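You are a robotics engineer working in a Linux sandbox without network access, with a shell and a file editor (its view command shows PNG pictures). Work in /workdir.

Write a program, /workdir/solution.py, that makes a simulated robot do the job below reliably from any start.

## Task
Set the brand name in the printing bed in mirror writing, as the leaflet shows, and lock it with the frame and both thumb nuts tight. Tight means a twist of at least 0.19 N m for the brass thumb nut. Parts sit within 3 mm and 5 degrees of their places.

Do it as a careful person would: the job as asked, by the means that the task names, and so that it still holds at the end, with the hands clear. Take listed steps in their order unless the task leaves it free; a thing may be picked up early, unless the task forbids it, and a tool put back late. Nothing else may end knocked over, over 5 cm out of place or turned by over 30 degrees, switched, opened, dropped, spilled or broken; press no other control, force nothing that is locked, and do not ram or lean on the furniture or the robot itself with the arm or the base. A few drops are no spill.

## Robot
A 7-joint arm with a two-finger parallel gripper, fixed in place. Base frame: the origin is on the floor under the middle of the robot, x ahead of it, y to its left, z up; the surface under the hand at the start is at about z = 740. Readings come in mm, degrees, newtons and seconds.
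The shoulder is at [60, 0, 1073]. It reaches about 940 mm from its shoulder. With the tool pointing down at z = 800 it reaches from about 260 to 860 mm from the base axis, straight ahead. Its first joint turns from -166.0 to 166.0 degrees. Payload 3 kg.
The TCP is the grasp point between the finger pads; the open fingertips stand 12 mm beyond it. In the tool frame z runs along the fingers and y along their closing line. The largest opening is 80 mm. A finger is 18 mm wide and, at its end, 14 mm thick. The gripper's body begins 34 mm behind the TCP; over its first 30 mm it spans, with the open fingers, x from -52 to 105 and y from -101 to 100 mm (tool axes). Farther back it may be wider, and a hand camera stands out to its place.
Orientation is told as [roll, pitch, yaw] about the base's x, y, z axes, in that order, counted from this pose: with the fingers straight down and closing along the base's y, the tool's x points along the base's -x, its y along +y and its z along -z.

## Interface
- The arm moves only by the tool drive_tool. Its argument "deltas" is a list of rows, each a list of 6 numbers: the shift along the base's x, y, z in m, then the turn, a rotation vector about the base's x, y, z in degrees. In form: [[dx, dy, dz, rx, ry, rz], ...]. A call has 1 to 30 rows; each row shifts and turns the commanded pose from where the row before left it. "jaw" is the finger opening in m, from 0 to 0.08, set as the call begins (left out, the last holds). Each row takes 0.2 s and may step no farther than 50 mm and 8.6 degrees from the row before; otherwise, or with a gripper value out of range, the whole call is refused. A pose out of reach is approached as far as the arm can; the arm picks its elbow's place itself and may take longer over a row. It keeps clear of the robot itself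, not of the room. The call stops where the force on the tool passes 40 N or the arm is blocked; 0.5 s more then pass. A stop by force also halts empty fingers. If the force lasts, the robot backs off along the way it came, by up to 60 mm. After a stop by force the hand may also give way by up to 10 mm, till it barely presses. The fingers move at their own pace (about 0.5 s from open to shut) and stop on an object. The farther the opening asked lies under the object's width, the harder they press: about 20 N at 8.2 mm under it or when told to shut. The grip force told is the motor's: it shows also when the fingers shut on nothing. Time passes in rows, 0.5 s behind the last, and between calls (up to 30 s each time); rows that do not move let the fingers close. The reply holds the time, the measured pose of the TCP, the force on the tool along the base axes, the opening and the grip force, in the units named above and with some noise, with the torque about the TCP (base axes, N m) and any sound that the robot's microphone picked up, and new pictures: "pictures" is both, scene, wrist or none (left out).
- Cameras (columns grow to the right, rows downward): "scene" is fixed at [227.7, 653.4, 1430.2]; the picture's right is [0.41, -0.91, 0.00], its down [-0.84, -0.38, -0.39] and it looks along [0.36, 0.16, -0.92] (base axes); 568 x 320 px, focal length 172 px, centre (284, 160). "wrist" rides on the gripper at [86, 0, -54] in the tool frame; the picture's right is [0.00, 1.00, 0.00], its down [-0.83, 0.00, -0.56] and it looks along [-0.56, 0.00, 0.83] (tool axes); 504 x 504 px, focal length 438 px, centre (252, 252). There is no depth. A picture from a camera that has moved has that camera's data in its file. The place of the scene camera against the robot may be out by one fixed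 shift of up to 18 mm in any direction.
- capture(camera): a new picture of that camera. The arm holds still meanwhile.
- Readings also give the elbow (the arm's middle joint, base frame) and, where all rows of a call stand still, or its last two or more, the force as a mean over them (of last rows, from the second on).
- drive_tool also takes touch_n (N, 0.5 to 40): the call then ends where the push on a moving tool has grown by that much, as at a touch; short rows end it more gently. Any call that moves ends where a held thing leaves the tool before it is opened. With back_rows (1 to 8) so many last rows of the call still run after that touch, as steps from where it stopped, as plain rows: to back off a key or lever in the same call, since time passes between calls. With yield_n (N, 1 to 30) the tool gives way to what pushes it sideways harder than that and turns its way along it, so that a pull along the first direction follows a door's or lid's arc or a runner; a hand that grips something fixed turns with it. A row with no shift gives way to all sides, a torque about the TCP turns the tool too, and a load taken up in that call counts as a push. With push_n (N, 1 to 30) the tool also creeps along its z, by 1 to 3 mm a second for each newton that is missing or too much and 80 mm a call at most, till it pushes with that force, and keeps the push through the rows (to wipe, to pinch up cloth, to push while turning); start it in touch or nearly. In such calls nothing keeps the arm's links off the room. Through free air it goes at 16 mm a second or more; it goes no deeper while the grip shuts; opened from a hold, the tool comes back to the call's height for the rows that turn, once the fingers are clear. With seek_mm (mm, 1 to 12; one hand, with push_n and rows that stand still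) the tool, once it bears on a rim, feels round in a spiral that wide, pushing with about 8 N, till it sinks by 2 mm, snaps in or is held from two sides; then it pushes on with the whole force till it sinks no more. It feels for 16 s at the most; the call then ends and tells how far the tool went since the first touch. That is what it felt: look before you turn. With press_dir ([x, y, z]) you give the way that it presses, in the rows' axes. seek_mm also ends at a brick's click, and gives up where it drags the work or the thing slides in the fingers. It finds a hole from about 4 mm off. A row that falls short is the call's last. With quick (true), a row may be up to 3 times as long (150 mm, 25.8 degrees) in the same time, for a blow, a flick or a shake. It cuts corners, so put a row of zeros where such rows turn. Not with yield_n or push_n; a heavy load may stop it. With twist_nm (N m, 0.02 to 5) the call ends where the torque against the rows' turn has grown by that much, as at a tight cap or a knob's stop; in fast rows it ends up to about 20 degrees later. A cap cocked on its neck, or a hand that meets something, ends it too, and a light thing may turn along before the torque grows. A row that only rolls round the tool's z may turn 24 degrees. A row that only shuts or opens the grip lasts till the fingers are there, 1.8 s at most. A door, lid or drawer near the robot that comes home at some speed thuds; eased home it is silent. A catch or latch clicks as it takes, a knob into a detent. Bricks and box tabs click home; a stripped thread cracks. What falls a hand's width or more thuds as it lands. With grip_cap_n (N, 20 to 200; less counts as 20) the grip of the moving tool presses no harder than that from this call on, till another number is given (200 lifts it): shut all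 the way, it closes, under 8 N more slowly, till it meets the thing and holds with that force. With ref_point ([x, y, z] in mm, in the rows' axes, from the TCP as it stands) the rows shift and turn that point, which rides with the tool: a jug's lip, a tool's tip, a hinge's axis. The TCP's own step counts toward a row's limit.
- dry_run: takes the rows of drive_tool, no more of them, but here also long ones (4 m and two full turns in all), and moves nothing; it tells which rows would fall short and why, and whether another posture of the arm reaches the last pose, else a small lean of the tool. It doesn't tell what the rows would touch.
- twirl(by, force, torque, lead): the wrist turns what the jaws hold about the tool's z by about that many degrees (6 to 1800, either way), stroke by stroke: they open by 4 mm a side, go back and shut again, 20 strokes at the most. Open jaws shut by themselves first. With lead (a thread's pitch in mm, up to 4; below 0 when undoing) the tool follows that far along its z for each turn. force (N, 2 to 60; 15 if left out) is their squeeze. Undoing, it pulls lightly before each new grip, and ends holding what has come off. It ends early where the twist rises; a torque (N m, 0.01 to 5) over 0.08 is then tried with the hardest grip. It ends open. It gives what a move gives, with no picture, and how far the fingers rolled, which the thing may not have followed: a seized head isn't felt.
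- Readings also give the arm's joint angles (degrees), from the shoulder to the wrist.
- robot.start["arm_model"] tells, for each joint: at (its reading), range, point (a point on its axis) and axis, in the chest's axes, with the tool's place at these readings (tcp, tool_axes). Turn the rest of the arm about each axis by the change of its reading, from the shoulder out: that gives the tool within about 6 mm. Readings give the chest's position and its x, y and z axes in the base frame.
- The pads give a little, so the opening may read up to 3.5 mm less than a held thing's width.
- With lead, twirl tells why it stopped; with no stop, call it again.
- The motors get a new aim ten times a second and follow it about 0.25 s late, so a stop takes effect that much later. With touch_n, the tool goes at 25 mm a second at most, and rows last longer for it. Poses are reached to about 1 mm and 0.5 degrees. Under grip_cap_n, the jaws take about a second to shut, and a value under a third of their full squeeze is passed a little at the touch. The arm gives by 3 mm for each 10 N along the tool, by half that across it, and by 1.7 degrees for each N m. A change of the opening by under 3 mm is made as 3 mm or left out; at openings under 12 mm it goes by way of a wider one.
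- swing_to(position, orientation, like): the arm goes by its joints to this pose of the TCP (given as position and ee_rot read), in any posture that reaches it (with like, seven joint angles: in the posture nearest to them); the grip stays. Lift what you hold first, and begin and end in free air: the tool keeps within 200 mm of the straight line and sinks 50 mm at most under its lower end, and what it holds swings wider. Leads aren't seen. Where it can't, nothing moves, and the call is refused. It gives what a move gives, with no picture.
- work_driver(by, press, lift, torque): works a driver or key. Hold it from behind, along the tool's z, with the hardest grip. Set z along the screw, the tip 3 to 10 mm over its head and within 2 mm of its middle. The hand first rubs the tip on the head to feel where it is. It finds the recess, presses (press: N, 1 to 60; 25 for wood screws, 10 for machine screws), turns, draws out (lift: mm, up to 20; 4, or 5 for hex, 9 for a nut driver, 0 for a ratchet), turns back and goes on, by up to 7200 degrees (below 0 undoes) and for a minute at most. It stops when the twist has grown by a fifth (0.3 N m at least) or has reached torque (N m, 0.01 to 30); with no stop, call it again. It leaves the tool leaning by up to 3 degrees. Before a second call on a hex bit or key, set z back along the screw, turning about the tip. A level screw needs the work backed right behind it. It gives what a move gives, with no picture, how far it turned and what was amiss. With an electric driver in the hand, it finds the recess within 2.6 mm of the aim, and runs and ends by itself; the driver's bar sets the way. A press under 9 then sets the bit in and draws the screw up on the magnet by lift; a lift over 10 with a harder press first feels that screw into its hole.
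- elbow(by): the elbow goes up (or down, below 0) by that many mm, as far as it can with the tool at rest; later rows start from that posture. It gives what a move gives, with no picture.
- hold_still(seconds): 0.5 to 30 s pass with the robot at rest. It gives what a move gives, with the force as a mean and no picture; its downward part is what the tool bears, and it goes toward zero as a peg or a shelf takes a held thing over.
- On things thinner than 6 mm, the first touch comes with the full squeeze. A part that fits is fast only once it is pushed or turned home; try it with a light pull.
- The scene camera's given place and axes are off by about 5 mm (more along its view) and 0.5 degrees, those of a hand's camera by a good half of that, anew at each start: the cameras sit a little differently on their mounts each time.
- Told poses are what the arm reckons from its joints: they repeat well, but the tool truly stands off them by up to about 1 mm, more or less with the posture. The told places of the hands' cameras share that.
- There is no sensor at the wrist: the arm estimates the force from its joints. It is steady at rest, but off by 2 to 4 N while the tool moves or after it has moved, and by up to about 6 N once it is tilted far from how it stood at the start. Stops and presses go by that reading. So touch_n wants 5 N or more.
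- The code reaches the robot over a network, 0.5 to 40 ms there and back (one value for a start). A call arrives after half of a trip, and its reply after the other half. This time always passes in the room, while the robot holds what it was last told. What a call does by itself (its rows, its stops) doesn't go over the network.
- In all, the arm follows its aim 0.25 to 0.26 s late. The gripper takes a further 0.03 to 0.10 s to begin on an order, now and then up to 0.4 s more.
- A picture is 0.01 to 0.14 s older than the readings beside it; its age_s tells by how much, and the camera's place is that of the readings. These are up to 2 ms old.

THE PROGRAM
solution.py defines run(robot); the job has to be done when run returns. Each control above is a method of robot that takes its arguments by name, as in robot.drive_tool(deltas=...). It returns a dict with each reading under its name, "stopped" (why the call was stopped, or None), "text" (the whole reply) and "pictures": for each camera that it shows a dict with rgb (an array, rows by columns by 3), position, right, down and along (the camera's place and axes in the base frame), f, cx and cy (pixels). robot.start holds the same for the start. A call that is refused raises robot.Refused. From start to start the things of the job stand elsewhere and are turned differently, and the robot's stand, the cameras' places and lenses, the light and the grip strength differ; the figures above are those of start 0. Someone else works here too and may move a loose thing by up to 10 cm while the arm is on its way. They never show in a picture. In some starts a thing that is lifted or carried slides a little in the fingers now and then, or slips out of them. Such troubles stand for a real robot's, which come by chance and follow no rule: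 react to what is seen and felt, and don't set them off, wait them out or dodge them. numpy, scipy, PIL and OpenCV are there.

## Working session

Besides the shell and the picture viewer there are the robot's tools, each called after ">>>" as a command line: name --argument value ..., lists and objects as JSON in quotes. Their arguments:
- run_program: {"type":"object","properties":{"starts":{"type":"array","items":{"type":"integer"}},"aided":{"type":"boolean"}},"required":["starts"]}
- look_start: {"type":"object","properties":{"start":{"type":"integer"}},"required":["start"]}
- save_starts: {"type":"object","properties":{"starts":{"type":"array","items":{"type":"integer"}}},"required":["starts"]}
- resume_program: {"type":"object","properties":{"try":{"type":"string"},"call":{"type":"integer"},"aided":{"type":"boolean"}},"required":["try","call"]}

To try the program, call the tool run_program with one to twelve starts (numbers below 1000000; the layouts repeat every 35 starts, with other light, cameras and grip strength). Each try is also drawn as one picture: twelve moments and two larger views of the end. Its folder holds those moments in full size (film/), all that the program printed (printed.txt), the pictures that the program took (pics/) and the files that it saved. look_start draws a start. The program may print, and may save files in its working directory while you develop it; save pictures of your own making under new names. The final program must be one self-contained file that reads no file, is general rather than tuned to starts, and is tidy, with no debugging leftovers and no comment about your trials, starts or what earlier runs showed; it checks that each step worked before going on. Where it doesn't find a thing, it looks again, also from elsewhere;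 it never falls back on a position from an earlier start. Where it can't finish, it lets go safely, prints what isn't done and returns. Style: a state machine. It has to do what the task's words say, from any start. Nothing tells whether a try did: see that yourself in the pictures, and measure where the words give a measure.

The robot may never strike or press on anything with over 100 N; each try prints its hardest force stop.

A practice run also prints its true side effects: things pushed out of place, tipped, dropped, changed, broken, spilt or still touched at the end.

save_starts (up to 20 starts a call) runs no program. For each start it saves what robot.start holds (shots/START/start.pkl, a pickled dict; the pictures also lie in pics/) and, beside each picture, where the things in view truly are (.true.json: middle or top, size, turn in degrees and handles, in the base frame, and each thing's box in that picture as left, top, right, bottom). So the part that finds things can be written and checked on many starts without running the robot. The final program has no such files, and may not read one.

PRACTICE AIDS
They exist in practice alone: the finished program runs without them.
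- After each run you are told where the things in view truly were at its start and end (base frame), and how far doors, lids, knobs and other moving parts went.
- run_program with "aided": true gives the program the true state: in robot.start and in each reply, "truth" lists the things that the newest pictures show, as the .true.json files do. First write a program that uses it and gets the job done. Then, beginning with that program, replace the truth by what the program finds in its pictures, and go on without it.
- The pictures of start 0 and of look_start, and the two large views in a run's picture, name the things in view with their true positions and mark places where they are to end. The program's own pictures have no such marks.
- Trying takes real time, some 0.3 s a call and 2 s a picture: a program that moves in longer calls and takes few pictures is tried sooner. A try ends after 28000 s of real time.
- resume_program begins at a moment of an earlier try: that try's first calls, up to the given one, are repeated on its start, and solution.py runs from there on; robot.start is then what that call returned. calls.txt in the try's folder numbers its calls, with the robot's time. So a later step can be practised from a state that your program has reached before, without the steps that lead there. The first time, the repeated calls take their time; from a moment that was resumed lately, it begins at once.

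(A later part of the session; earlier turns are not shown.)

```bash
cd /workdir && cat src/p5_scene.py
```

```text
# ---------------------------------------------------------------------------------------------
# What stands on the table, and room for the hand
# ---------------------------------------------------------------------------------------------

HAND_BOXES = [box(46, 101, 34, 100, x=6), box(34, 24, 34, 100, x=-74),
              box(52, 52, 100, 160), box(75, 75, 160, 290)]
WRIST_RADIUS = 65.0
UPRIGHT = 8.0                   # a part that leans less counts as upright


def filled(boxes, spacing=(5.0, 5.0, 10.0)):
    """A grid of points through each of the boxes."""
    grids = [np.meshgrid(*(np.linspace(a, b, int(np.ceil((b - a) / step)) + 1)
                           for a, b, step in zip(low, high, spacing))) for low, high in boxes]
    return np.vstack([np.stack(grid, -1).reshape(-1, 3) for grid in grids])


def gap(boxes, place, points, enough=30.0):
    """The least distance from the points to the boxes at this pose, up to what is enough."""
    local = apply(inv(place), points)
    local = local[((local > np.min(boxes, (0, 1)) - enough)
                   & (local < np.max(boxes, (0, 1)) + enough)).all(1)]
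    return min(norm(np.maximum(np.maximum(low - local, local - high), 0), axis=1).min(initial=enough)
               for low, high in boxes)


def lowest(boxes, place):
    return apply(place, corners(boxes))[:, 2].min()


class Scene:
    """The poses of the known things, and the space that other things may take up."""

    LEVELS = np.arange(4.0, 125.0, 10.0)

    def __init__(self, table):
        self.table = table
        self.bed = self.leaflet = None
        self.loose = {}             # parts, in the base frame
        self.seated = {}            # parts, in the bed's frame
        self.area = np.empty((0, 2))    # points that are known to be on the table
        self.cells = self.votes = None
        self.clutter = np.empty((0, 3))

    def things(self, without=None):
        things = [(BED, self.bed), (LEAFLET, self.leaflet)]
        things += [(SHAPES[name], place) for name, place in self.loose.items() if name != without]
        things += [(SHAPES[name], self.bed @ place) for name, place in self.seated.items()]
        return [(shape, place) for shape, place in things if place is not None]

    def among_seated(self, shape, place=np.eye(4), without=None):
        """The shape, at this pose in the bed's frame, with the seated parts hiding some of it."""
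        return shape.behind([np.sort(apply(inv(place) @ seat, part), axis=0)
                             for name, seat in self.seated.items() if name != without
                             for part in SHAPES[name].boxes])

    def stands(self, place):
        """Whether a part at this pose stands upright on the table."""
        return tilt_of(place) < UPRIGHT and abs(place[2, 3] - self.table) < 2.5

    def stood_up(self, place):
        return pose(*place[:2, 3], self.table, yaw_of(place))

    def take(self, name):
        """Notes that the part is lifted; the table is bare where it stood."""
        place = self.loose.pop(name)
        if self.stands(place):
            half = SHAPES[name].outline.max(0)[:2] + 18.0
            under = (abs(apply(inv(place), self.cells[0])[..., :2]) < half).all(-1)
            self.votes[0][under & (self.votes[0] <= 0)] = -100

    def seat(self, name):
        self.loose.pop(name, None)
        self.seated[name] = seats_of(name)[0]

    def known_points(self, without=None):
        return np.vstack([np.empty((0, 3))] + [apply(place, filled(shape.boxes))
                                               for shape, place in self.things(without)])

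    def carve(self, views):
        """Narrows down the space of the unknown things by further views."""
        if self.cells is None:
            steps = np.arange(-700.0, 701.0, 5.0)
            grid = np.meshgrid(steps, self.LEVELS, steps, indexing="xy")
            self.cells = self.bed[:3, 3] + np.stack([grid[0], grid[2], grid[1]], -1)
            self.votes = np.zeros(self.cells.shape[:-1])
        feet = np.vstack([apply(place, corners(shape.boxes)) for shape, place in self.things()])
        self.area = np.vstack([self.area, feet[feet[:, 2] < self.table + 10, :2]])
        for view in views:
            votes = clutter_votes(view, self.things())
            self.votes += [sample(votes, view.project(level), cv2.INTER_NEAREST)
                           for level in self.cells]
        taken = self.votes > 1.2
        for under, over in zip(taken, taken[1:]):
            over &= cv2.dilate(under.astype(np.uint8), np.ones((3, 3))) > 0
        self.clutter = self.cells[taken]

    def seen_bare(self, points):
        """Whether the bare table has been seen at all of these points."""
        rows, columns = np.int32(np.round((points - self.cells[0, 0, 0])[:, :2] / 5.0)).T
        return (self.votes[0][rows, columns] < -50).all()


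# ---------------------------------------------------------------------------------------------
# Planning grasps and ways
# ---------------------------------------------------------------------------------------------

# The hand's pose in the part's frame, the width gripped, the opening to come with, how much deeper
# the fingers should get if they can, and whether the part can be set into the bed with this grasp.
Grasp = namedtuple("Grasp", "hand width opening sink sets")

JAW_PLAY = 12.0                 # how much wider than a part the fingers open
CARRY_HEIGHT = 52.0             # over the table: above any loose part and the letters in the bed
HOVER = 70.0
MOST_TILT = 55.0
PAD = filled([box(FINGER_HALF_WIDTH - 1, 0, 1 - FINGER_TIP, 7)], (2.0, 1.0, 2.0))

# For each part: the height in the bed's frame where it may first catch, the height where the
# hand can let go of it, and how far it is swayed in x, y and yaw to get it down.
ENTRIES = {**dict.fromkeys(BRAND, (BED_TOP, POCKET_FLOOR, (0.3, 1.2, 1.0))),
           "frame": (POCKET_FLOOR + GLYPH_TOP, FRAME_SEAT + 4, (1.0, 1.2, 0.6)),
           **dict.fromkeys(NUTS, (STUD_TOP + 1, NUT_START, (1.5, 1.5, 0.0)))}


def setting_grasps(name):
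    """The grasps from straight above that can set a part into the bed, each with its cost."""
    def grasp(hand, width, sink=0):
        return Grasp(hand, width, width + JAW_PLAY, sink, True)

    if name in BRAND:
        aside = max(0.0, FINGER_HALF_WIDTH + 2.5 - WIDTH[name] / 2)
        for flip, yaw in itertools.product((0, 180) if name in SYMMETRIC else (0,), (180, 0)):
            yield grasp(pose(yaw=flip) @ pose(-aside, 0, 27, yaw), BODY_LENGTH), 0 if yaw else 4
    elif name in NUTS:
        for yaw in range(0, 360, 20):
            yield grasp(pose(0, 0, FINGER_TIP + 2, yaw), 2 * NUT_RADIUS), 0
    else:
        for yaw, x in itertools.product((0, 180), (-16, -28, 0, 14)):
            yield grasp(pose(yaw=yaw) @ pose(x, 0, FINGER_TIP + 1), FRAME_WIDTH, 4), abs(x + 16) / 5


def pinches(faces, heights):
    """Hand poses all round the closing line, with the width met and the share of pad on it.

    Each pair of faces is told by its half breadth, bottom, top and width; the widest comes first.
    """
    for pitch, height, back in itertools.product(np.arange(0, 360, 7.5), heights, (3, 7, 12, 17)):
        hand = pose(z=height, pitch=pitch) @ pose(z=back)
        x, _, z = apply(hand, PAD).T
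        for half, bottom, top, width in faces:
            inside = np.min([half - abs(x), z - bottom, top - z], 0)
            if inside.max() > -2.5:
                if (inside > 0).mean() >= 0.2:
                    yield hand, width, (inside > 0).mean()
                break


def moving_grasps(name):
    """The grasps from any side that serve to move or to turn a part, each with its cost."""
    if name == "frame":
        plate = (FRAME_LENGTH - WINDOW_LENGTH) / 2
        for yaw, side, pitch in itertools.product((90, 270), (-1, 1), range(-40, 41, 10)):
            tips = pose(side * (FRAME_LENGTH - plate) / 2, 0, 1, yaw, pitch)
            hand = tips @ pose(z=FINGER_TIP + FINGER_HALF_WIDTH * abs(np.tan(np.radians(pitch))))
            yield Grasp(hand, plate, plate + JAW_PLAY, 7, False), 20 + abs(pitch) / 4
        return
    if name in NUTS:
        sides = [(range(0, 360, 15), [(6, NUT_COLLAR, NUT_HEIGHT, 2 * NUT_RADIUS)], (6, 9))]
    else:
        half = WIDTH[name] / 2
        sides = [((0, 180), [(half, 0, FOOT_TOP, FOOT_LENGTH), (half, 0, BODY_TOP, BODY_LENGTH)],
                  (6, 21, 25)), ((90, 270), [(BODY_LENGTH / 2, 0, BODY_TOP, 2 * half)], (10, 20))]
    for yaws, faces, heights in sides:
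        for hand, width, share in pinches(faces, heights):
            # A block far away is taken askew if need be; it turns straight as the fingers shut.
            askews = (0, -12, 12, -24, 24) if name in BRAND and 20 < tilt_of(hand) < 50 else (0,)
            for yaw, askew in itertools.product(yaws, askews):
                opening = width + JAW_PLAY + 0.75 * abs(askew)
                yield (Grasp(pose(yaw=yaw + askew) @ hand, width, opening, 0, False),
                       20 + 20 * max(0.0, 0.6 - share) + abs(askew) / 2)


def squared(hand):
    """The hand's pose in a part's frame once the shut fingers have turned the part straight."""
    return pose(yaw=45 - (np.degrees(np.arctan2(hand[1, 1], hand[0, 1])) + 45) % 90) @ hand


def over_table(hand, opening, table):
    """Whether the fingers and the hand's body are clear of the table."""
    return (tilt_of(hand) <= MOST_TILT and lowest(finger_boxes(opening), hand) > table - 1.0
            and lowest(HAND_BOXES, hand) > table + 3.0)


def landing(name, held, opening):
    """The held part's pose on a table at height 0, as near to upright as the hand allows."""
    axis = np.cross(inv(held)[:3, 2], [0, 0, 1]) + [1e-6, 0, 0]
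    for lean in np.arange(max(0.0, tilt_of(held) - MOST_TILT), 180.0, 2.0):
        place = nudge([0, 0, 0, *(lean * axis / norm(axis))])
        place[2, 3] = -apply(place, SHAPES[name].outline)[:, 2].min()
        if over_table(place @ inv(held), opening, 0.0):
            return place
    return np.eye(4)


def seats_of(name):
    """The poses in the bed's frame that a part may end in."""
    if name in BRAND:
        index = BRAND.index(name)
        spare = POCKET_LENGTH - sum(WIDTH.values())
        x = (POCKET_LENGTH / 2 - sum(WIDTH[letter] for letter in BRAND[:index]) - WIDTH[name] / 2
             - spare * (0.2 + 0.075 * index))
        return [pose(x, 0, POCKET_FLOOR, yaw) for yaw in ((0, 180) if name in SYMMETRIC else (0,))]
    if name in NUTS:
        x = STUD_X if name == NUTS[0] else -STUD_X
        return [pose(x, 0, NUT_SEAT, yaw) for yaw in range(0, 360, 20)]
    return [pose(0, 0, FRAME_SEAT, yaw) for yaw in (0, 180)]


class Planner:
    def __init__(self, arm, scene):
        self.arm, self.scene = arm, scene
        self.tried = []             # poses to take or to put down a part; none is tried thrice

    def room(self, hand, points):
        """The room that the hand's body and the wrist have at this pose."""
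        wrist = self.arm.wrist(hand)
        return min(gap(HAND_BOXES, hand, points), wrist[2] - self.scene.table - WRIST_RADIUS,
                   norm(points - wrist, axis=1).min(initial=1000) - WRIST_RADIUS)

    def feasible(self, hand, spare_reach=3.0):
        """Whether the arm gets there; leaning sideways, the last joint needs more to spare."""
        sideways = abs(hand[:3, 2] @ pose(yaw=self.arm.bearing(hand[:3, 3]))[:3, 1])
        return (self.arm.reaches(hand, spare_reach, 12 + 100 * max(0.0, sideways - 0.3))
                and sum(apart(hand, other) < 12 and norm(step_between(hand, other)) < 12
                        for other in self.tried) < 2)

    def seat_for(self, name, held):
        """The seat that the part can be set into, held like this, or None; best mid-range."""
        if name in NUTS and (norm(held[:2, 3]) > 2.0 or tilt_of(held) > 3.0):
            return None
        seats = [seat for seat in seats_of(name)
                 if self.arm.reaches(self.scene.bed @ seat @ inv(held), spare_roll=20)]
        return max(seats, default=None,
                   key=lambda seat: self.arm.spare_roll(self.scene.bed @ seat @ inv(held)))

    def best_grasp(self, name, place, grasps):
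        """The best of these grasps for the part at this pose, and its cost; or None."""
        scene, options = self.scene, []
        for grasp, cost in grasps:
            hand = place @ grasp.hand
            if (over_table(hand, grasp.opening, scene.table) and abs(hand[2, 1]) < 0.5
                    and self.feasible(hand)
                    and (not grasp.sets or self.seat_for(name, inv(grasp.hand)) is not None)):
                cost += tilt_of(hand) / 4 + max(0.0, 15 - self.arm.spare_reach(hand))
                cost += norm(turn_between(self.arm.aim, hand)) / 100
                options.append((cost, len(options), grasp))
        best, least, known = None, 250.0, scene.known_points(without=name)
        for cost, _, grasp in sorted(options):
            if cost < least and not grasp.sets:
                cost += max(0.0, tilt_of(landing(name, inv(grasp.hand), grasp.opening)) - 6)
            hands = [place @ grasp.hand @ pose(z=back) for back in (0, HOVER / 2)]
            for points, weight in ((known, 1.0), (scene.clutter, 0.4)):
                if cost < least:
                    body = min(self.room(hand, points) for hand in hands)
                    fingers = min(gap(finger_boxes(grasp.opening), hand, points) for hand in hands)
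                    cost += weight * (300 * max(0.0, 1 - body / 10) ** 2
                                      + 60 * max(0.0, 1 - fingers / 4) ** 2)
            if cost < least:
                best, least = grasp, cost
        return best, least

    def free_place(self, name, held, opening):
        """A pose on the bare table for the held part, where it can be taken afresh; or None."""
        scene, shape = self.scene, SHAPES[name]
        points = np.vstack([scene.known_points(without=name), scene.clutter])
        area = cv2.convexHull(scene.area.astype(np.float32))
        lean, now = landing(name, held, opening), self.arm.aim @ held
        spots = [scene.bed @ pose(x, y, 0, yaw) for x in range(-400, 401, 20)
                 for y in range(-240, 241, 20) for yaw in range(0, 360, 20)]
        spots.sort(key=lambda spot: apart(spot, now) + 0.5 * norm(turn_between(now, spot @ lean)))
        low, high = apply(lean, shape.outline).min(0), apply(lean, shape.outline).max(0)
        for margin in (25.0, 12.0, 4.0):
            ground = filled([[(*low[:2] - margin, 0), (*high[:2] + margin, 0)]])
            middle = np.clip(corners([np.array([low, high])]), -50, 50)
            for spot in spots:
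                hand = spot @ lean @ inv(held)
                if (scene.seen_bare(apply(spot, ground))
                        and all(cv2.pointPolygonTest(area, point, False) >= 0
                                for point in apply(spot, middle)[:, :2])
                        and self.feasible(hand, 10) and self.arm.reaches(raised(spot, 25), 30, -90)
                        and gap(shape.boxes, spot @ lean, points) > margin
                        and all(self.room(hand @ pose(z=back), points) > 10 for back in (0, HOVER))
                        and gap(finger_boxes(opening), hand, points) > 8
                        and self.best_grasp(name, spot, setting_grasps(name))[1] < 10):
                    return spot @ lean
        return None

    def way(self, goal, opening, load):
        """Poses up, across at the least clear height, and down; load is (shape, pose in hand)."""
        arm, scene = self.arm, self.scene
        points = np.vstack([scene.known_points(), scene.clutter])
        fingers = finger_boxes(opening)

        def clear(hand):
            bulks = [(fingers, hand)] + [(shape.boxes, hand @ held) for shape, held in load]
            return (arm.spare_reach(hand) > 2 and lowest(HAND_BOXES, hand) > scene.table + 40
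                    and self.room(hand, points) > 12
                    and all(lowest(*bulk) > scene.table + CARRY_HEIGHT - 3
                            and gap(*bulk, points) > 5 for bulk in bulks))

        def drawn_in(hand, by):
            return nudge([*(-by * pose(yaw=arm.bearing(hand[:3, 3]))[:3, 0]), 0, 0, 0]) @ hand

        for lift, inward in sorted(itertools.product(range(0, 300, 15), (0, 60, 130)),
                                   key=lambda each: each[0] + each[1] / 2):
            height = min(arm.aim[2, 3], goal[2, 3]) + lift
            first, last = (raised(end, max(0.0, height - end[2, 3])) for end in (arm.aim, goal))
            stops = [first, drawn_in(first, inward), drawn_in(last, inward), last]
            across = [hand for leg in zip(stops, stops[1:]) for hand in arm.line(*leg, 20, 7.5)]
            if all(clear(hand) for hand in across):
                stops = [arm.aim, *stops, goal]
                return [hand for leg in zip(stops, stops[1:])
                        for hand in arm.line(*leg, 25.0 if load else 40.0)]
        return None
```

```bash
cd /workdir && cat src/p6_job.py
```

```text
# ---------------------------------------------------------------------------------------------
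# The job
# ---------------------------------------------------------------------------------------------

TABLE_HEIGHT = 740.0            # roughly; it is felt once the bed is found
FULL_OPENING = 80.0
TIGHT = 0.19                    # N m
NUT_GRIP = 30.0                 # N; with it the fingers slide at well over that twist
NUT_STROKES = 18
STEPS = (*BRAND, "frame", *NUTS)
COVERS = {**dict.fromkeys(BRAND, ("frame",)), "frame": NUTS, **dict.fromkeys(NUTS, ())}
TRIES_PER_STEP = 16


class State(enum.Enum):
    FIND_BED = enum.auto()
    FIND_LEAFLET = enum.auto()
    CALIBRATE = enum.auto()
    SURVEY = enum.auto()
    CHOOSE = enum.auto()
    LOCATE = enum.auto()
    SEARCH = enum.auto()
    PICK = enum.auto()
    SHIFT = enum.auto()
    SET = enum.auto()
    TIGHTEN = enum.auto()
    INSPECT = enum.auto()
    RECOVER = enum.auto()
    GIVE_UP = enum.auto()
    WITHDRAW = enum.auto()
    DONE = enum.auto()


class Setback(Exception):
    """A step didn't go as planned; it may be tried again."""


class Job:
    """The state machine. Each state is the method of its name, which gives the next state."""

    def __init__(self, robot):
        self.robot = robot
        self.arm = Arm(robot)
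        self.camera = Camera(robot.start)
        self.scene = Scene(TABLE_HEIGHT)
        self.planner = Planner(self.arm, self.scene)
        self.calibrated = False
        self.part = None            # the name of the part being worked on
        self.grasp = None
        self.held = None            # its pose in the hand frame, while it is held
        self.tries = Counter()
        self.searched = []          # points where it was sought in vain
        self.tight = set()
        self.trouble = None

    def run(self, state=State.FIND_BED):
        while state is not State.DONE:
            try:
                state = getattr(self, state.name.lower())()
            except (Setback, self.robot.Refused) as setback:
                self.trouble = str(setback)
                state = State.DONE if state in (State.GIVE_UP, State.WITHDRAW) else State.RECOVER

    def open_steps(self):
        return [name for name in STEPS
                if name not in self.scene.seated or name in NUTS and name not in self.tight]

    # Moving and looking

    def view(self):
        held = None if self.held is None else apply(self.held, corners(SHAPES[self.part].boxes))
        return View(self.arm.reading, self.camera, held)

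    def travel(self, goal, **options):
        load = [] if self.held is None else [(SHAPES[self.part], self.held)]
        way = self.planner.way(goal, self.arm.opening, load)
        if way is None:
            raise Setback("there is no clear way for the hand")
        if not self.arm.follow(way, **options):
            raise Setback("the arm was stopped on its way")

    def look_at(self, target, distance, yaws, pitches=(20, 10, 0, -10, -20, -30)):
        """A view of the target from the first of these attitudes that has room, or None."""
        points = np.vstack([self.scene.known_points(), self.scene.clutter])
        for pitch, yaw in itertools.product(pitches, yaws):
            hand = pose(yaw=yaw, pitch=pitch)
            hand[:3, 3] = target - apply(hand @ self.camera.mount, [0, -0.05 * distance, distance])
            if (self.arm.reaches(hand, 10, 20) and self.planner.room(hand, points) > 25
                    and gap(finger_boxes(FULL_OPENING), hand, points) > 25
                    and norm(hand[:2, 3] - self.arm.shoulder[:2]) > 240):
                self.travel(hand, picture=True, jaw=FULL_OPENING / 1000)
                return self.view()
        return None

    def views_round(self, place, distance):
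        """Views of this place from up to four sides, each taken when it is asked for."""
        target = place[:3, 3] + [0, 0, 15]
        for turn in (0, 155, 80, -70):
            view = self.look_at(target, distance, [self.arm.bearing(target) + turn],
                                (10, 20, 0, -10, -20))
            if view:
                yield view

    def observe(self, views):
        """Notes the frame and the standing parts that the views show; gives their names."""
        scene, fits = self.scene, {}
        blocks = [found for view in views for found in find_blocks(view, scene.table)]
        for letter, found in sorted(blocks, key=lambda each: each[1].matched):
            if letter not in scene.seated and found.matched > 0.65:
                fits[letter] = found.pose
        nuts = [found for view in views for found in find_nuts(view, scene.table)]
        for found in sorted(nuts, key=lambda each: -each.matched):
            free = [nut for nut in NUTS if nut not in scene.seated and nut not in fits]
            taken = [fits.get(nut) for nut in NUTS if nut in fits]
            taken += [scene.bed @ scene.seated[nut] for nut in NUTS if nut in scene.seated]
            if free and all(apart(found.pose, other) > 20 for other in taken):
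                fits[min(free, key=lambda nut: apart(scene.loose[nut], found.pose)
                         if nut in scene.loose else 20)] = found.pose
        if "frame" not in scene.seated and (self.part == "frame" or "frame" not in scene.loose):
            found = None
            if "frame" in scene.loose:
                found = fit(views, SHAPES["frame"], scene.loose["frame"], (3, 3, 3, 3, 1, 1))
            if found is None or found.matched < 0.6:
                found = find_frame(views, scene.table)
            if found is not None and found.matched > 0.6 and found.shown > 0.4:
                fits["frame"] = found.pose
        scene.loose.update(fits)
        return set(fits)

    def observe_anyhow(self, views, near, reach, searched=()):
        """Notes the part where it doesn't stand on the table; gives whether it was found."""
        name, scene = self.part, self.scene
        scene.loose.pop(name, None)
        if name != "frame":
            finder = Silhouettes(views, SHAPES[name], scene.things(), scene.table)
            place = finder.find(near, reach, searched)
            if place is not None:
                scene.loose[name] = scene.stood_up(place) if scene.stands(place) else place
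        return name in scene.loose

    def refit_bed(self, view):
        """The bed's pose as it is seen from close by, where the arm's own errors cancel."""
        scene = self.scene
        found = fit([view], scene.among_seated(BED), scene.bed, (1.5, 1.5, 0.1, 0, 0, 0.2))
        if found.matched < 0.4 and found.shown > 0.1:
            raise Setback("the bed isn't where it was")
        return found.pose

    def refit_held(self, view):
        """Sees how the part lies in the fingers, where it may have slid or swung."""
        shape, spread = SHAPES[self.part], (3, 0.5, 3, 1, 5, 1)
        found = fit_held(view, shape, self.held, spread)
        if found.matched < 0.5:
            guesses = [pose(x, 0, z, 0, pitch) @ self.held for x, z, pitch
                       in itertools.product((-5, 0, 5), (0, -5, -10), (-20, -10, 0, 10, 20))]
            found = max((fit_held(view, shape, guess, spread) for guess in guesses),
                        key=lambda each: each.matched)
        if found.matched < 0.4:
            raise Setback(f"the part '{self.part}' isn't seen in the hand")
        self.held = found.pose

    def seen_seated(self, view, name):
        """The part's pose in the bed's frame if the view shows it in its seat, else None."""
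        scene, seat = self.scene, seats_of(name)[0]
        if name in NUTS:
            fits = [fit([view], NUT, scene.bed @ pose(*seat[:2, 3], z), (0.3, 0.3, 2, 0, 0, 0))
                    for z in (NUT_SEAT, NUT_START)]
            found, within = max(fits, key=lambda each: each.matched), (1.5, 1.5, 8.0, 1, 1, 1)
        else:
            shape = FACES.get(name) or scene.among_seated(SHAPES[name], seat, without=name)
            found = fit([view], shape, scene.bed @ seat, (2, 2, 0.1, 0, 0, 2))
            within = (2.2, 2.0, 1.0, 1, 1, 4.0)
        place = inv(scene.bed) @ found.pose
        seated = found.matched > 0.55 and (abs(step_between(seat, place)) < within).all()
        return place if seated else None

    # Gripping

    def plan_grasp(self):
        """Chooses the grasp for the part as it lies; gives its cost."""
        name, scene = self.part, self.scene
        if any(cover in scene.seated for cover in COVERS[name]):
            raise Setback(f"the part '{name}' is out of place under a later one")
        grasps = list(moving_grasps(name))
        if name == "frame" or tilt_of(scene.loose[name]) < UPRIGHT:
            grasps += setting_grasps(name)
        self.grasp, cost = self.planner.best_grasp(name, scene.loose[name], grasps)
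        return cost

    def holds(self):
        return self.grasp.width - 5.0 < self.arm.opening < self.grasp.opening - JAW_PLAY + 2.5

    def lift(self, **options):
        """Raises the held part to the height at which it is carried."""
        arm = self.arm
        bottom = lowest(SHAPES[self.part].boxes, arm.aim @ self.held) - self.scene.table
        return arm.move(raised(arm.aim, max(CARRY_HEIGHT + 5 - bottom, 20.0)), step=15.0, **options)

    def let_go(self):
        """Opens the fingers and draws them out."""
        self.held = None
        self.arm.set_jaw(self.grasp.opening)
        self.arm.feel(self.arm.aim @ pose(z=12), 10.0)
        self.arm.move(self.arm.aim @ pose(z=HOVER - 12), step=20.0)

    # States

    def find_bed(self):
        """Looks round from high up, to both sides of where the hand is."""
        arm, scene = self.arm, self.scene
        arm.move(raised(arm.aim, max(0.0, scene.table + 350 - arm.aim[2, 3])))
        first = arm.bearing(arm.aim[:3, 3])
        for radius, turn in itertools.product((560, 720, 420), (0, 35, -35, 70, -70)):
            target = arm.shoulder * [1, 1, 0] + apply(pose(yaw=first + turn), [radius, 0, scene.table])
            view = self.look_at(target, 470, [first + turn], (10, 0, -10))
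            bed = view and find_bed(view, scene.table, scene.among_seated(BED))
            if bed is not None:
                scene.bed = bed
                return State.INSPECT if self.calibrated else State.FIND_LEAFLET
        raise Setback("the printing bed wasn't found")

    def find_leaflet(self):
        """Finds the leaflet that stands behind the bed, so as to keep clear of it."""
        scene = self.scene
        for distance, x in itertools.product((520, 430), (0, 120, -120)):
            view = self.look_at(apply(scene.bed, [x, 260, 80]), distance, [yaw_of(scene.bed) + 90],
                                (-10, -20))
            scene.leaflet = view and find_leaflet(view, scene.bed)
            if scene.leaflet is not None:
                break
        return State.CALIBRATE

    def calibrate(self):
        """Finds the camera's mount from views of the bed, and feels the bed's height."""
        scene, arm = self.scene, self.arm
        views = [self.look_at(apply(scene.bed, [0, 0, BED_TOP]), 330, [yaw_of(scene.bed) + turn],
                              (10, 0, -10)) for turn in (20, 100, 180)]
        views = [view for view in views if view]
        found = calibrate(views, scene.bed, 4.0) if views else None
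        if found is None or found.matched < 0.5:
            raise Setback("the views of the bed don't agree")
        scene.bed = found.pose
        on_top = scene.bed @ pose(POCKET_LENGTH / 2 + 16, 0, BED_TOP + FINGER_TIP, 180)
        self.travel(raised(on_top, 45), jaw=0.0)
        if arm.feel(raised(on_top, 10)) or not arm.feel(raised(on_top, -10), 5.0):
            raise Setback("the bed's top wasn't felt where it was seen")
        scene.table = scene.bed[2, 3] = arm.hand[2, 3] - FINGER_TIP - BED_TOP
        for x in (60, -100):
            self.travel(scene.bed @ pose(x, 0, 100, 180))
            arm.set_jaw(FULL_OPENING, picture=True)
            views.append(self.view())
        found = calibrate(views, scene.bed, 0.0)
        if found.matched < 0.5:
            raise Setback("the views of the bed don't agree")
        scene.bed, self.calibrated = found.pose, True
        return State.SURVEY

    def survey(self):
        """Looks over the table round the bed, along two rows and from two sides."""
        views = []
        for y, xs, turn in ((110, range(300, -501, -160), 155), (-70, range(-500, 301, 160), 0)):
            for x in xs:
                target = apply(self.scene.bed, [x, y, 15])
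                views.append(self.look_at(target, 400, [self.arm.bearing(target) + turn]))
        views = [view for view in views if view]
        if self.part not in self.observe(views) and self.part is not None:
            self.observe_anyhow(views, apply(self.scene.bed, [-100, 0, 0]), 560, self.searched)
        self.scene.carve(views)
        return State.CHOOSE

    def choose(self):
        """Takes up the first step that isn't done."""
        scene = self.scene
        if not self.open_steps():
            return State.WITHDRAW
        name = self.part = self.open_steps()[0]
        self.tries[name] += 1
        if self.tries[name] > TRIES_PER_STEP:
            return State.GIVE_UP
        if name in scene.seated:
            return State.TIGHTEN
        if name not in scene.loose:
            self.tries[name] += 2
            self.trouble = f"the part '{name}' wasn't found"
            return State.SURVEY
        return State.LOCATE if scene.stands(scene.loose[name]) else State.SEARCH

    def locate(self):
        """Looks at the part, from further sides while it isn't seen or is hard to get at."""
        name, scene, seen = self.part, self.scene, False
        for view in self.views_round(scene.loose[name], 380 if name == "frame" else 280):
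            seen |= name in self.observe([view])
            if seen:
                scene.carve([view])
                if self.plan_grasp() < 30:
                    break
        return State.PICK if seen else State.SEARCH

    def search(self):
        """Looks from all sides for a part that may have fallen, and may lie anyhow."""
        name, scene = self.part, self.scene
        near = scene.loose[name][:3, 3]
        views = list(self.views_round(scene.loose[name], 380 if name == "frame" else 340))
        if any(self.seen_seated(view, name) is not None for view in views):
            scene.seat(name)
            return State.CHOOSE
        seen = name in self.observe(views) and fit(
            views, SHAPES[name], scene.loose[name], (1, 1, 0.1, 0, 0, 1)).matched > 0.5
        if not seen and not self.observe_anyhow(views, near, 180):
            self.searched.append(near)
            return State.CHOOSE
        self.searched.clear()
        scene.carve(views)
        if seen and scene.stands(scene.loose[name]):
            return State.INSPECT
        self.plan_grasp()
        return State.PICK

    def pick(self):
        """Comes down on the part by feel, grips and lifts it."""
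        name, scene, arm, grasp = self.part, self.scene, self.arm, self.grasp
        if grasp is None:
            raise Setback(f"the part '{name}' can't be reached")
        place = scene.loose[name]
        self.planner.tried.append(place @ grasp.hand)
        self.travel(place @ grasp.hand @ pose(z=HOVER), picture=True, jaw=grasp.opening / 1000)
        if grasp.sets or name == "frame" or scene.stands(place):
            spread = ((2, 2, 1, 1, 0.3, 0.5) if name == "frame" else
                      (2, 2, 0.1, 0, 0, 2) if scene.stands(place) else (2, 2, 1, 1, 1, 2))
            place, matched, _ = fit([self.view()], SHAPES[name], place, spread)
            if matched < 0.5:
                raise Setback(f"the part '{name}' isn't where it was")
        hand = place @ grasp.hand
        arm.move(hand @ pose(z=HOVER - 10))
        arm.feel(hand @ pose(z=-grasp.sink), 7.0)
        if step_between(hand, arm.hand)[2] > 2.5:
            raise Setback(f"the hand met something over the part '{name}'")
        arm.set_jaw(0.0)
        if not self.holds():
            raise Setback(f"the part '{name}' wasn't gripped")
        x, _, z, _, pitch, _ = step_between(arm.hand, hand)
        self.held = pose(x, 0, z, 0, pitch) @ inv(squared(grasp.hand))
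        scene.take(name)
        if not self.lift(picture=grasp.sets):
            raise Setback(f"the part '{name}' wasn't lifted")
        if not grasp.sets:
            return State.SHIFT
        self.refit_held(self.view())
        return State.SET

    def shift(self):
        """Puts the part down, as upright as may be, where it can be taken afresh."""
        name, scene, arm = self.part, self.scene, self.arm
        place = self.planner.free_place(name, self.held, self.grasp.opening)
        if place is None:
            raise Setback(f"there is no free place for the part '{name}'")
        hand = place @ inv(self.held)
        self.planner.tried.append(hand)
        self.travel(raised(hand, CARRY_HEIGHT + 5))
        arm.feel(raised(hand, -6), 7.0)
        if arm.empty or arm.hand[2, 3] > hand[2, 3] + 9:
            raise Setback(f"the part '{name}' wasn't put down")
        scene.loose[name] = scene.stood_up(place)
        self.let_go()
        return State.INSPECT

    def set(self):
        """Lowers the part into its seat by feel, swaying it where it catches."""
        name, scene, arm = self.part, self.scene, self.arm
        seat = self.planner.seat_for(name, self.held)
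        if seat is None:
            return State.SHIFT
        mouth, home, sway = ENTRIES[name]
        last_in_row = name in BRAND[1:] and STEPS[STEPS.index(name) + 1] not in scene.seated
        aside = pose(x=-3.0 if last_in_row else 0.0)
        self.travel(raised(scene.bed @ aside @ seat, CARRY_HEIGHT + 2 - seat[2, 3]) @ inv(self.held),
                    picture=True)
        view = self.view()
        self.refit_held(view)
        if self.planner.seat_for(name, self.held) is None:
            return State.SHIFT
        bed = scene.bed if name == "frame" else self.refit_bed(view)
        hand = bed @ seat @ inv(self.held)
        clearance = mouth + 2 - seat[2, 3]
        arm.feel(raised(bed @ aside @ seat, clearance) @ inv(self.held))
        arm.settle(raised(hand, clearance), self.held[:3, 3])
        for attempt in range(4):
            if attempt:
                arm.jiggle(sway, 6.0)
            arm.feel(raised(arm.aim, hand[2, 3] - 3 - arm.aim[2, 3]))
            short = (arm.hand @ self.held)[2, 3] - scene.table - home
            if short < 1.8 or not self.holds():
                break
        if short >= 1.8 or name in NUTS and short < -3.0 or not self.holds():
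            raise Setback(f"the part '{name}' didn't go into its seat")
        scene.seat(name)
        if name in NUTS:
            self.tight.discard(name)
            return State.TIGHTEN
        self.let_go()
        return State.INSPECT

    def tighten(self):
        """Screws the nut down until the fingers slide on it, and measures the twist it stands."""
        name, scene, arm = self.part, self.scene, self.arm
        opening = 2 * NUT_RADIUS + JAW_PLAY
        self.grasp = Grasp(pose(z=FINGER_TIP + 4), 2 * NUT_RADIUS, opening, 0, True)
        grip = scene.bed @ self.planner.seat_for(name, inv(self.grasp.hand)) @ self.grasp.hand
        if self.held is None:
            self.travel(raised(grip, HOVER), jaw=opening / 1000)
            if arm.feel(grip):
                raise Setback(f"the hand met something over the {name}")
        self.held, self.trouble = None, f"the {name} didn't get tight"
        slides = 0
        for _ in range(NUT_STROKES):
            arm.set_jaw(0.0, grip_cap_n=NUT_GRIP)
            if not self.holds():
                break
            slides += arm.stroke(end=110)
            arm.set_jaw(opening)
            arm.roll_to(-130)
            arm.move(pose(*grip[:3, 3], yaw_of(arm.aim)))
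            if slides >= 3 and max(arm.twist(opening) for _ in range(12)) >= TIGHT:
                self.tight.add(name)
                break
        self.let_go()
        return State.INSPECT

    def inspect(self):
        """Looks at the bed and at all that has been set; what is amiss is an open step again."""
        scene, amiss = self.scene, list(self.scene.seated)
        for turn, pitch in ((90, 5), (110, 15), (70, -5)):
            view = self.look_at(apply(scene.bed, [0, 0, BED_TOP]), 330, [yaw_of(scene.bed) + turn],
                                (pitch, -10, -20))
            if view is None:
                continue
            bed = fit([view], scene.among_seated(BED), scene.bed, (2, 2, 0.1, 0, 0, 1))
            if bed.matched < 0.5:
                return State.FIND_BED
            scene.bed = bed.pose
            scene.carve([view])
            for name in list(amiss):
                place = self.seen_seated(view, name)
                if place is not None:
                    amiss.remove(name)
                    if name in NUTS and place[2, 3] > NUT_SEAT + 1.5:
                        self.tight.discard(name)
            if not amiss:
                break
        for name in amiss:
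            self.trouble = f"the part '{name}' isn't in its seat"
            scene.loose[name] = scene.bed @ scene.seated.pop(name)
        return State.CHOOSE

    def recover(self):
        """Gets the hand clear after a setback, and sees what it still holds."""
        name, scene, arm = self.part, self.scene, self.arm
        self.tries[name] += 1
        if self.tries[name] > TRIES_PER_STEP:
            return State.GIVE_UP
        arm.follow([arm.aim] * 2)
        if self.held is not None and arm.empty:
            scene.loose[name], self.held = scene.stood_up(arm.hand @ self.held), None
        if self.held is not None:
            self.lift(touch_n=15.0)
            again = self.grasp.sets and self.holds() and self.tries[name] % 3 == 2
            return State.SET if again else State.SHIFT
        arm.set_jaw(min(FULL_OPENING, arm.opening + JAW_PLAY))
        arm.feel(arm.aim @ pose(z=max(0.0, scene.table + 90 - arm.aim[2, 3])), 15.0)
        if not self.calibrated:
            return State.FIND_BED
        return State.SEARCH if name in scene.loose else State.INSPECT

    def give_up(self):
        """Sets down what is held, and tells what isn't done."""
        print(f"Not done: {', '.join(self.open_steps())}. Last trouble: {self.trouble}.")
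        if self.held is not None:
            drop = lowest(SHAPES[self.part].boxes, self.arm.hand @ self.held) - self.scene.table
            self.arm.feel(raised(self.arm.aim, -drop - 5))
            self.let_go()
        return State.WITHDRAW

    def withdraw(self):
        self.arm.move(raised(self.arm.aim, max(0.0, self.scene.table + 220 - self.arm.aim[2, 3])))
        return State.DONE


def run(robot):
    Job(robot).run()
```

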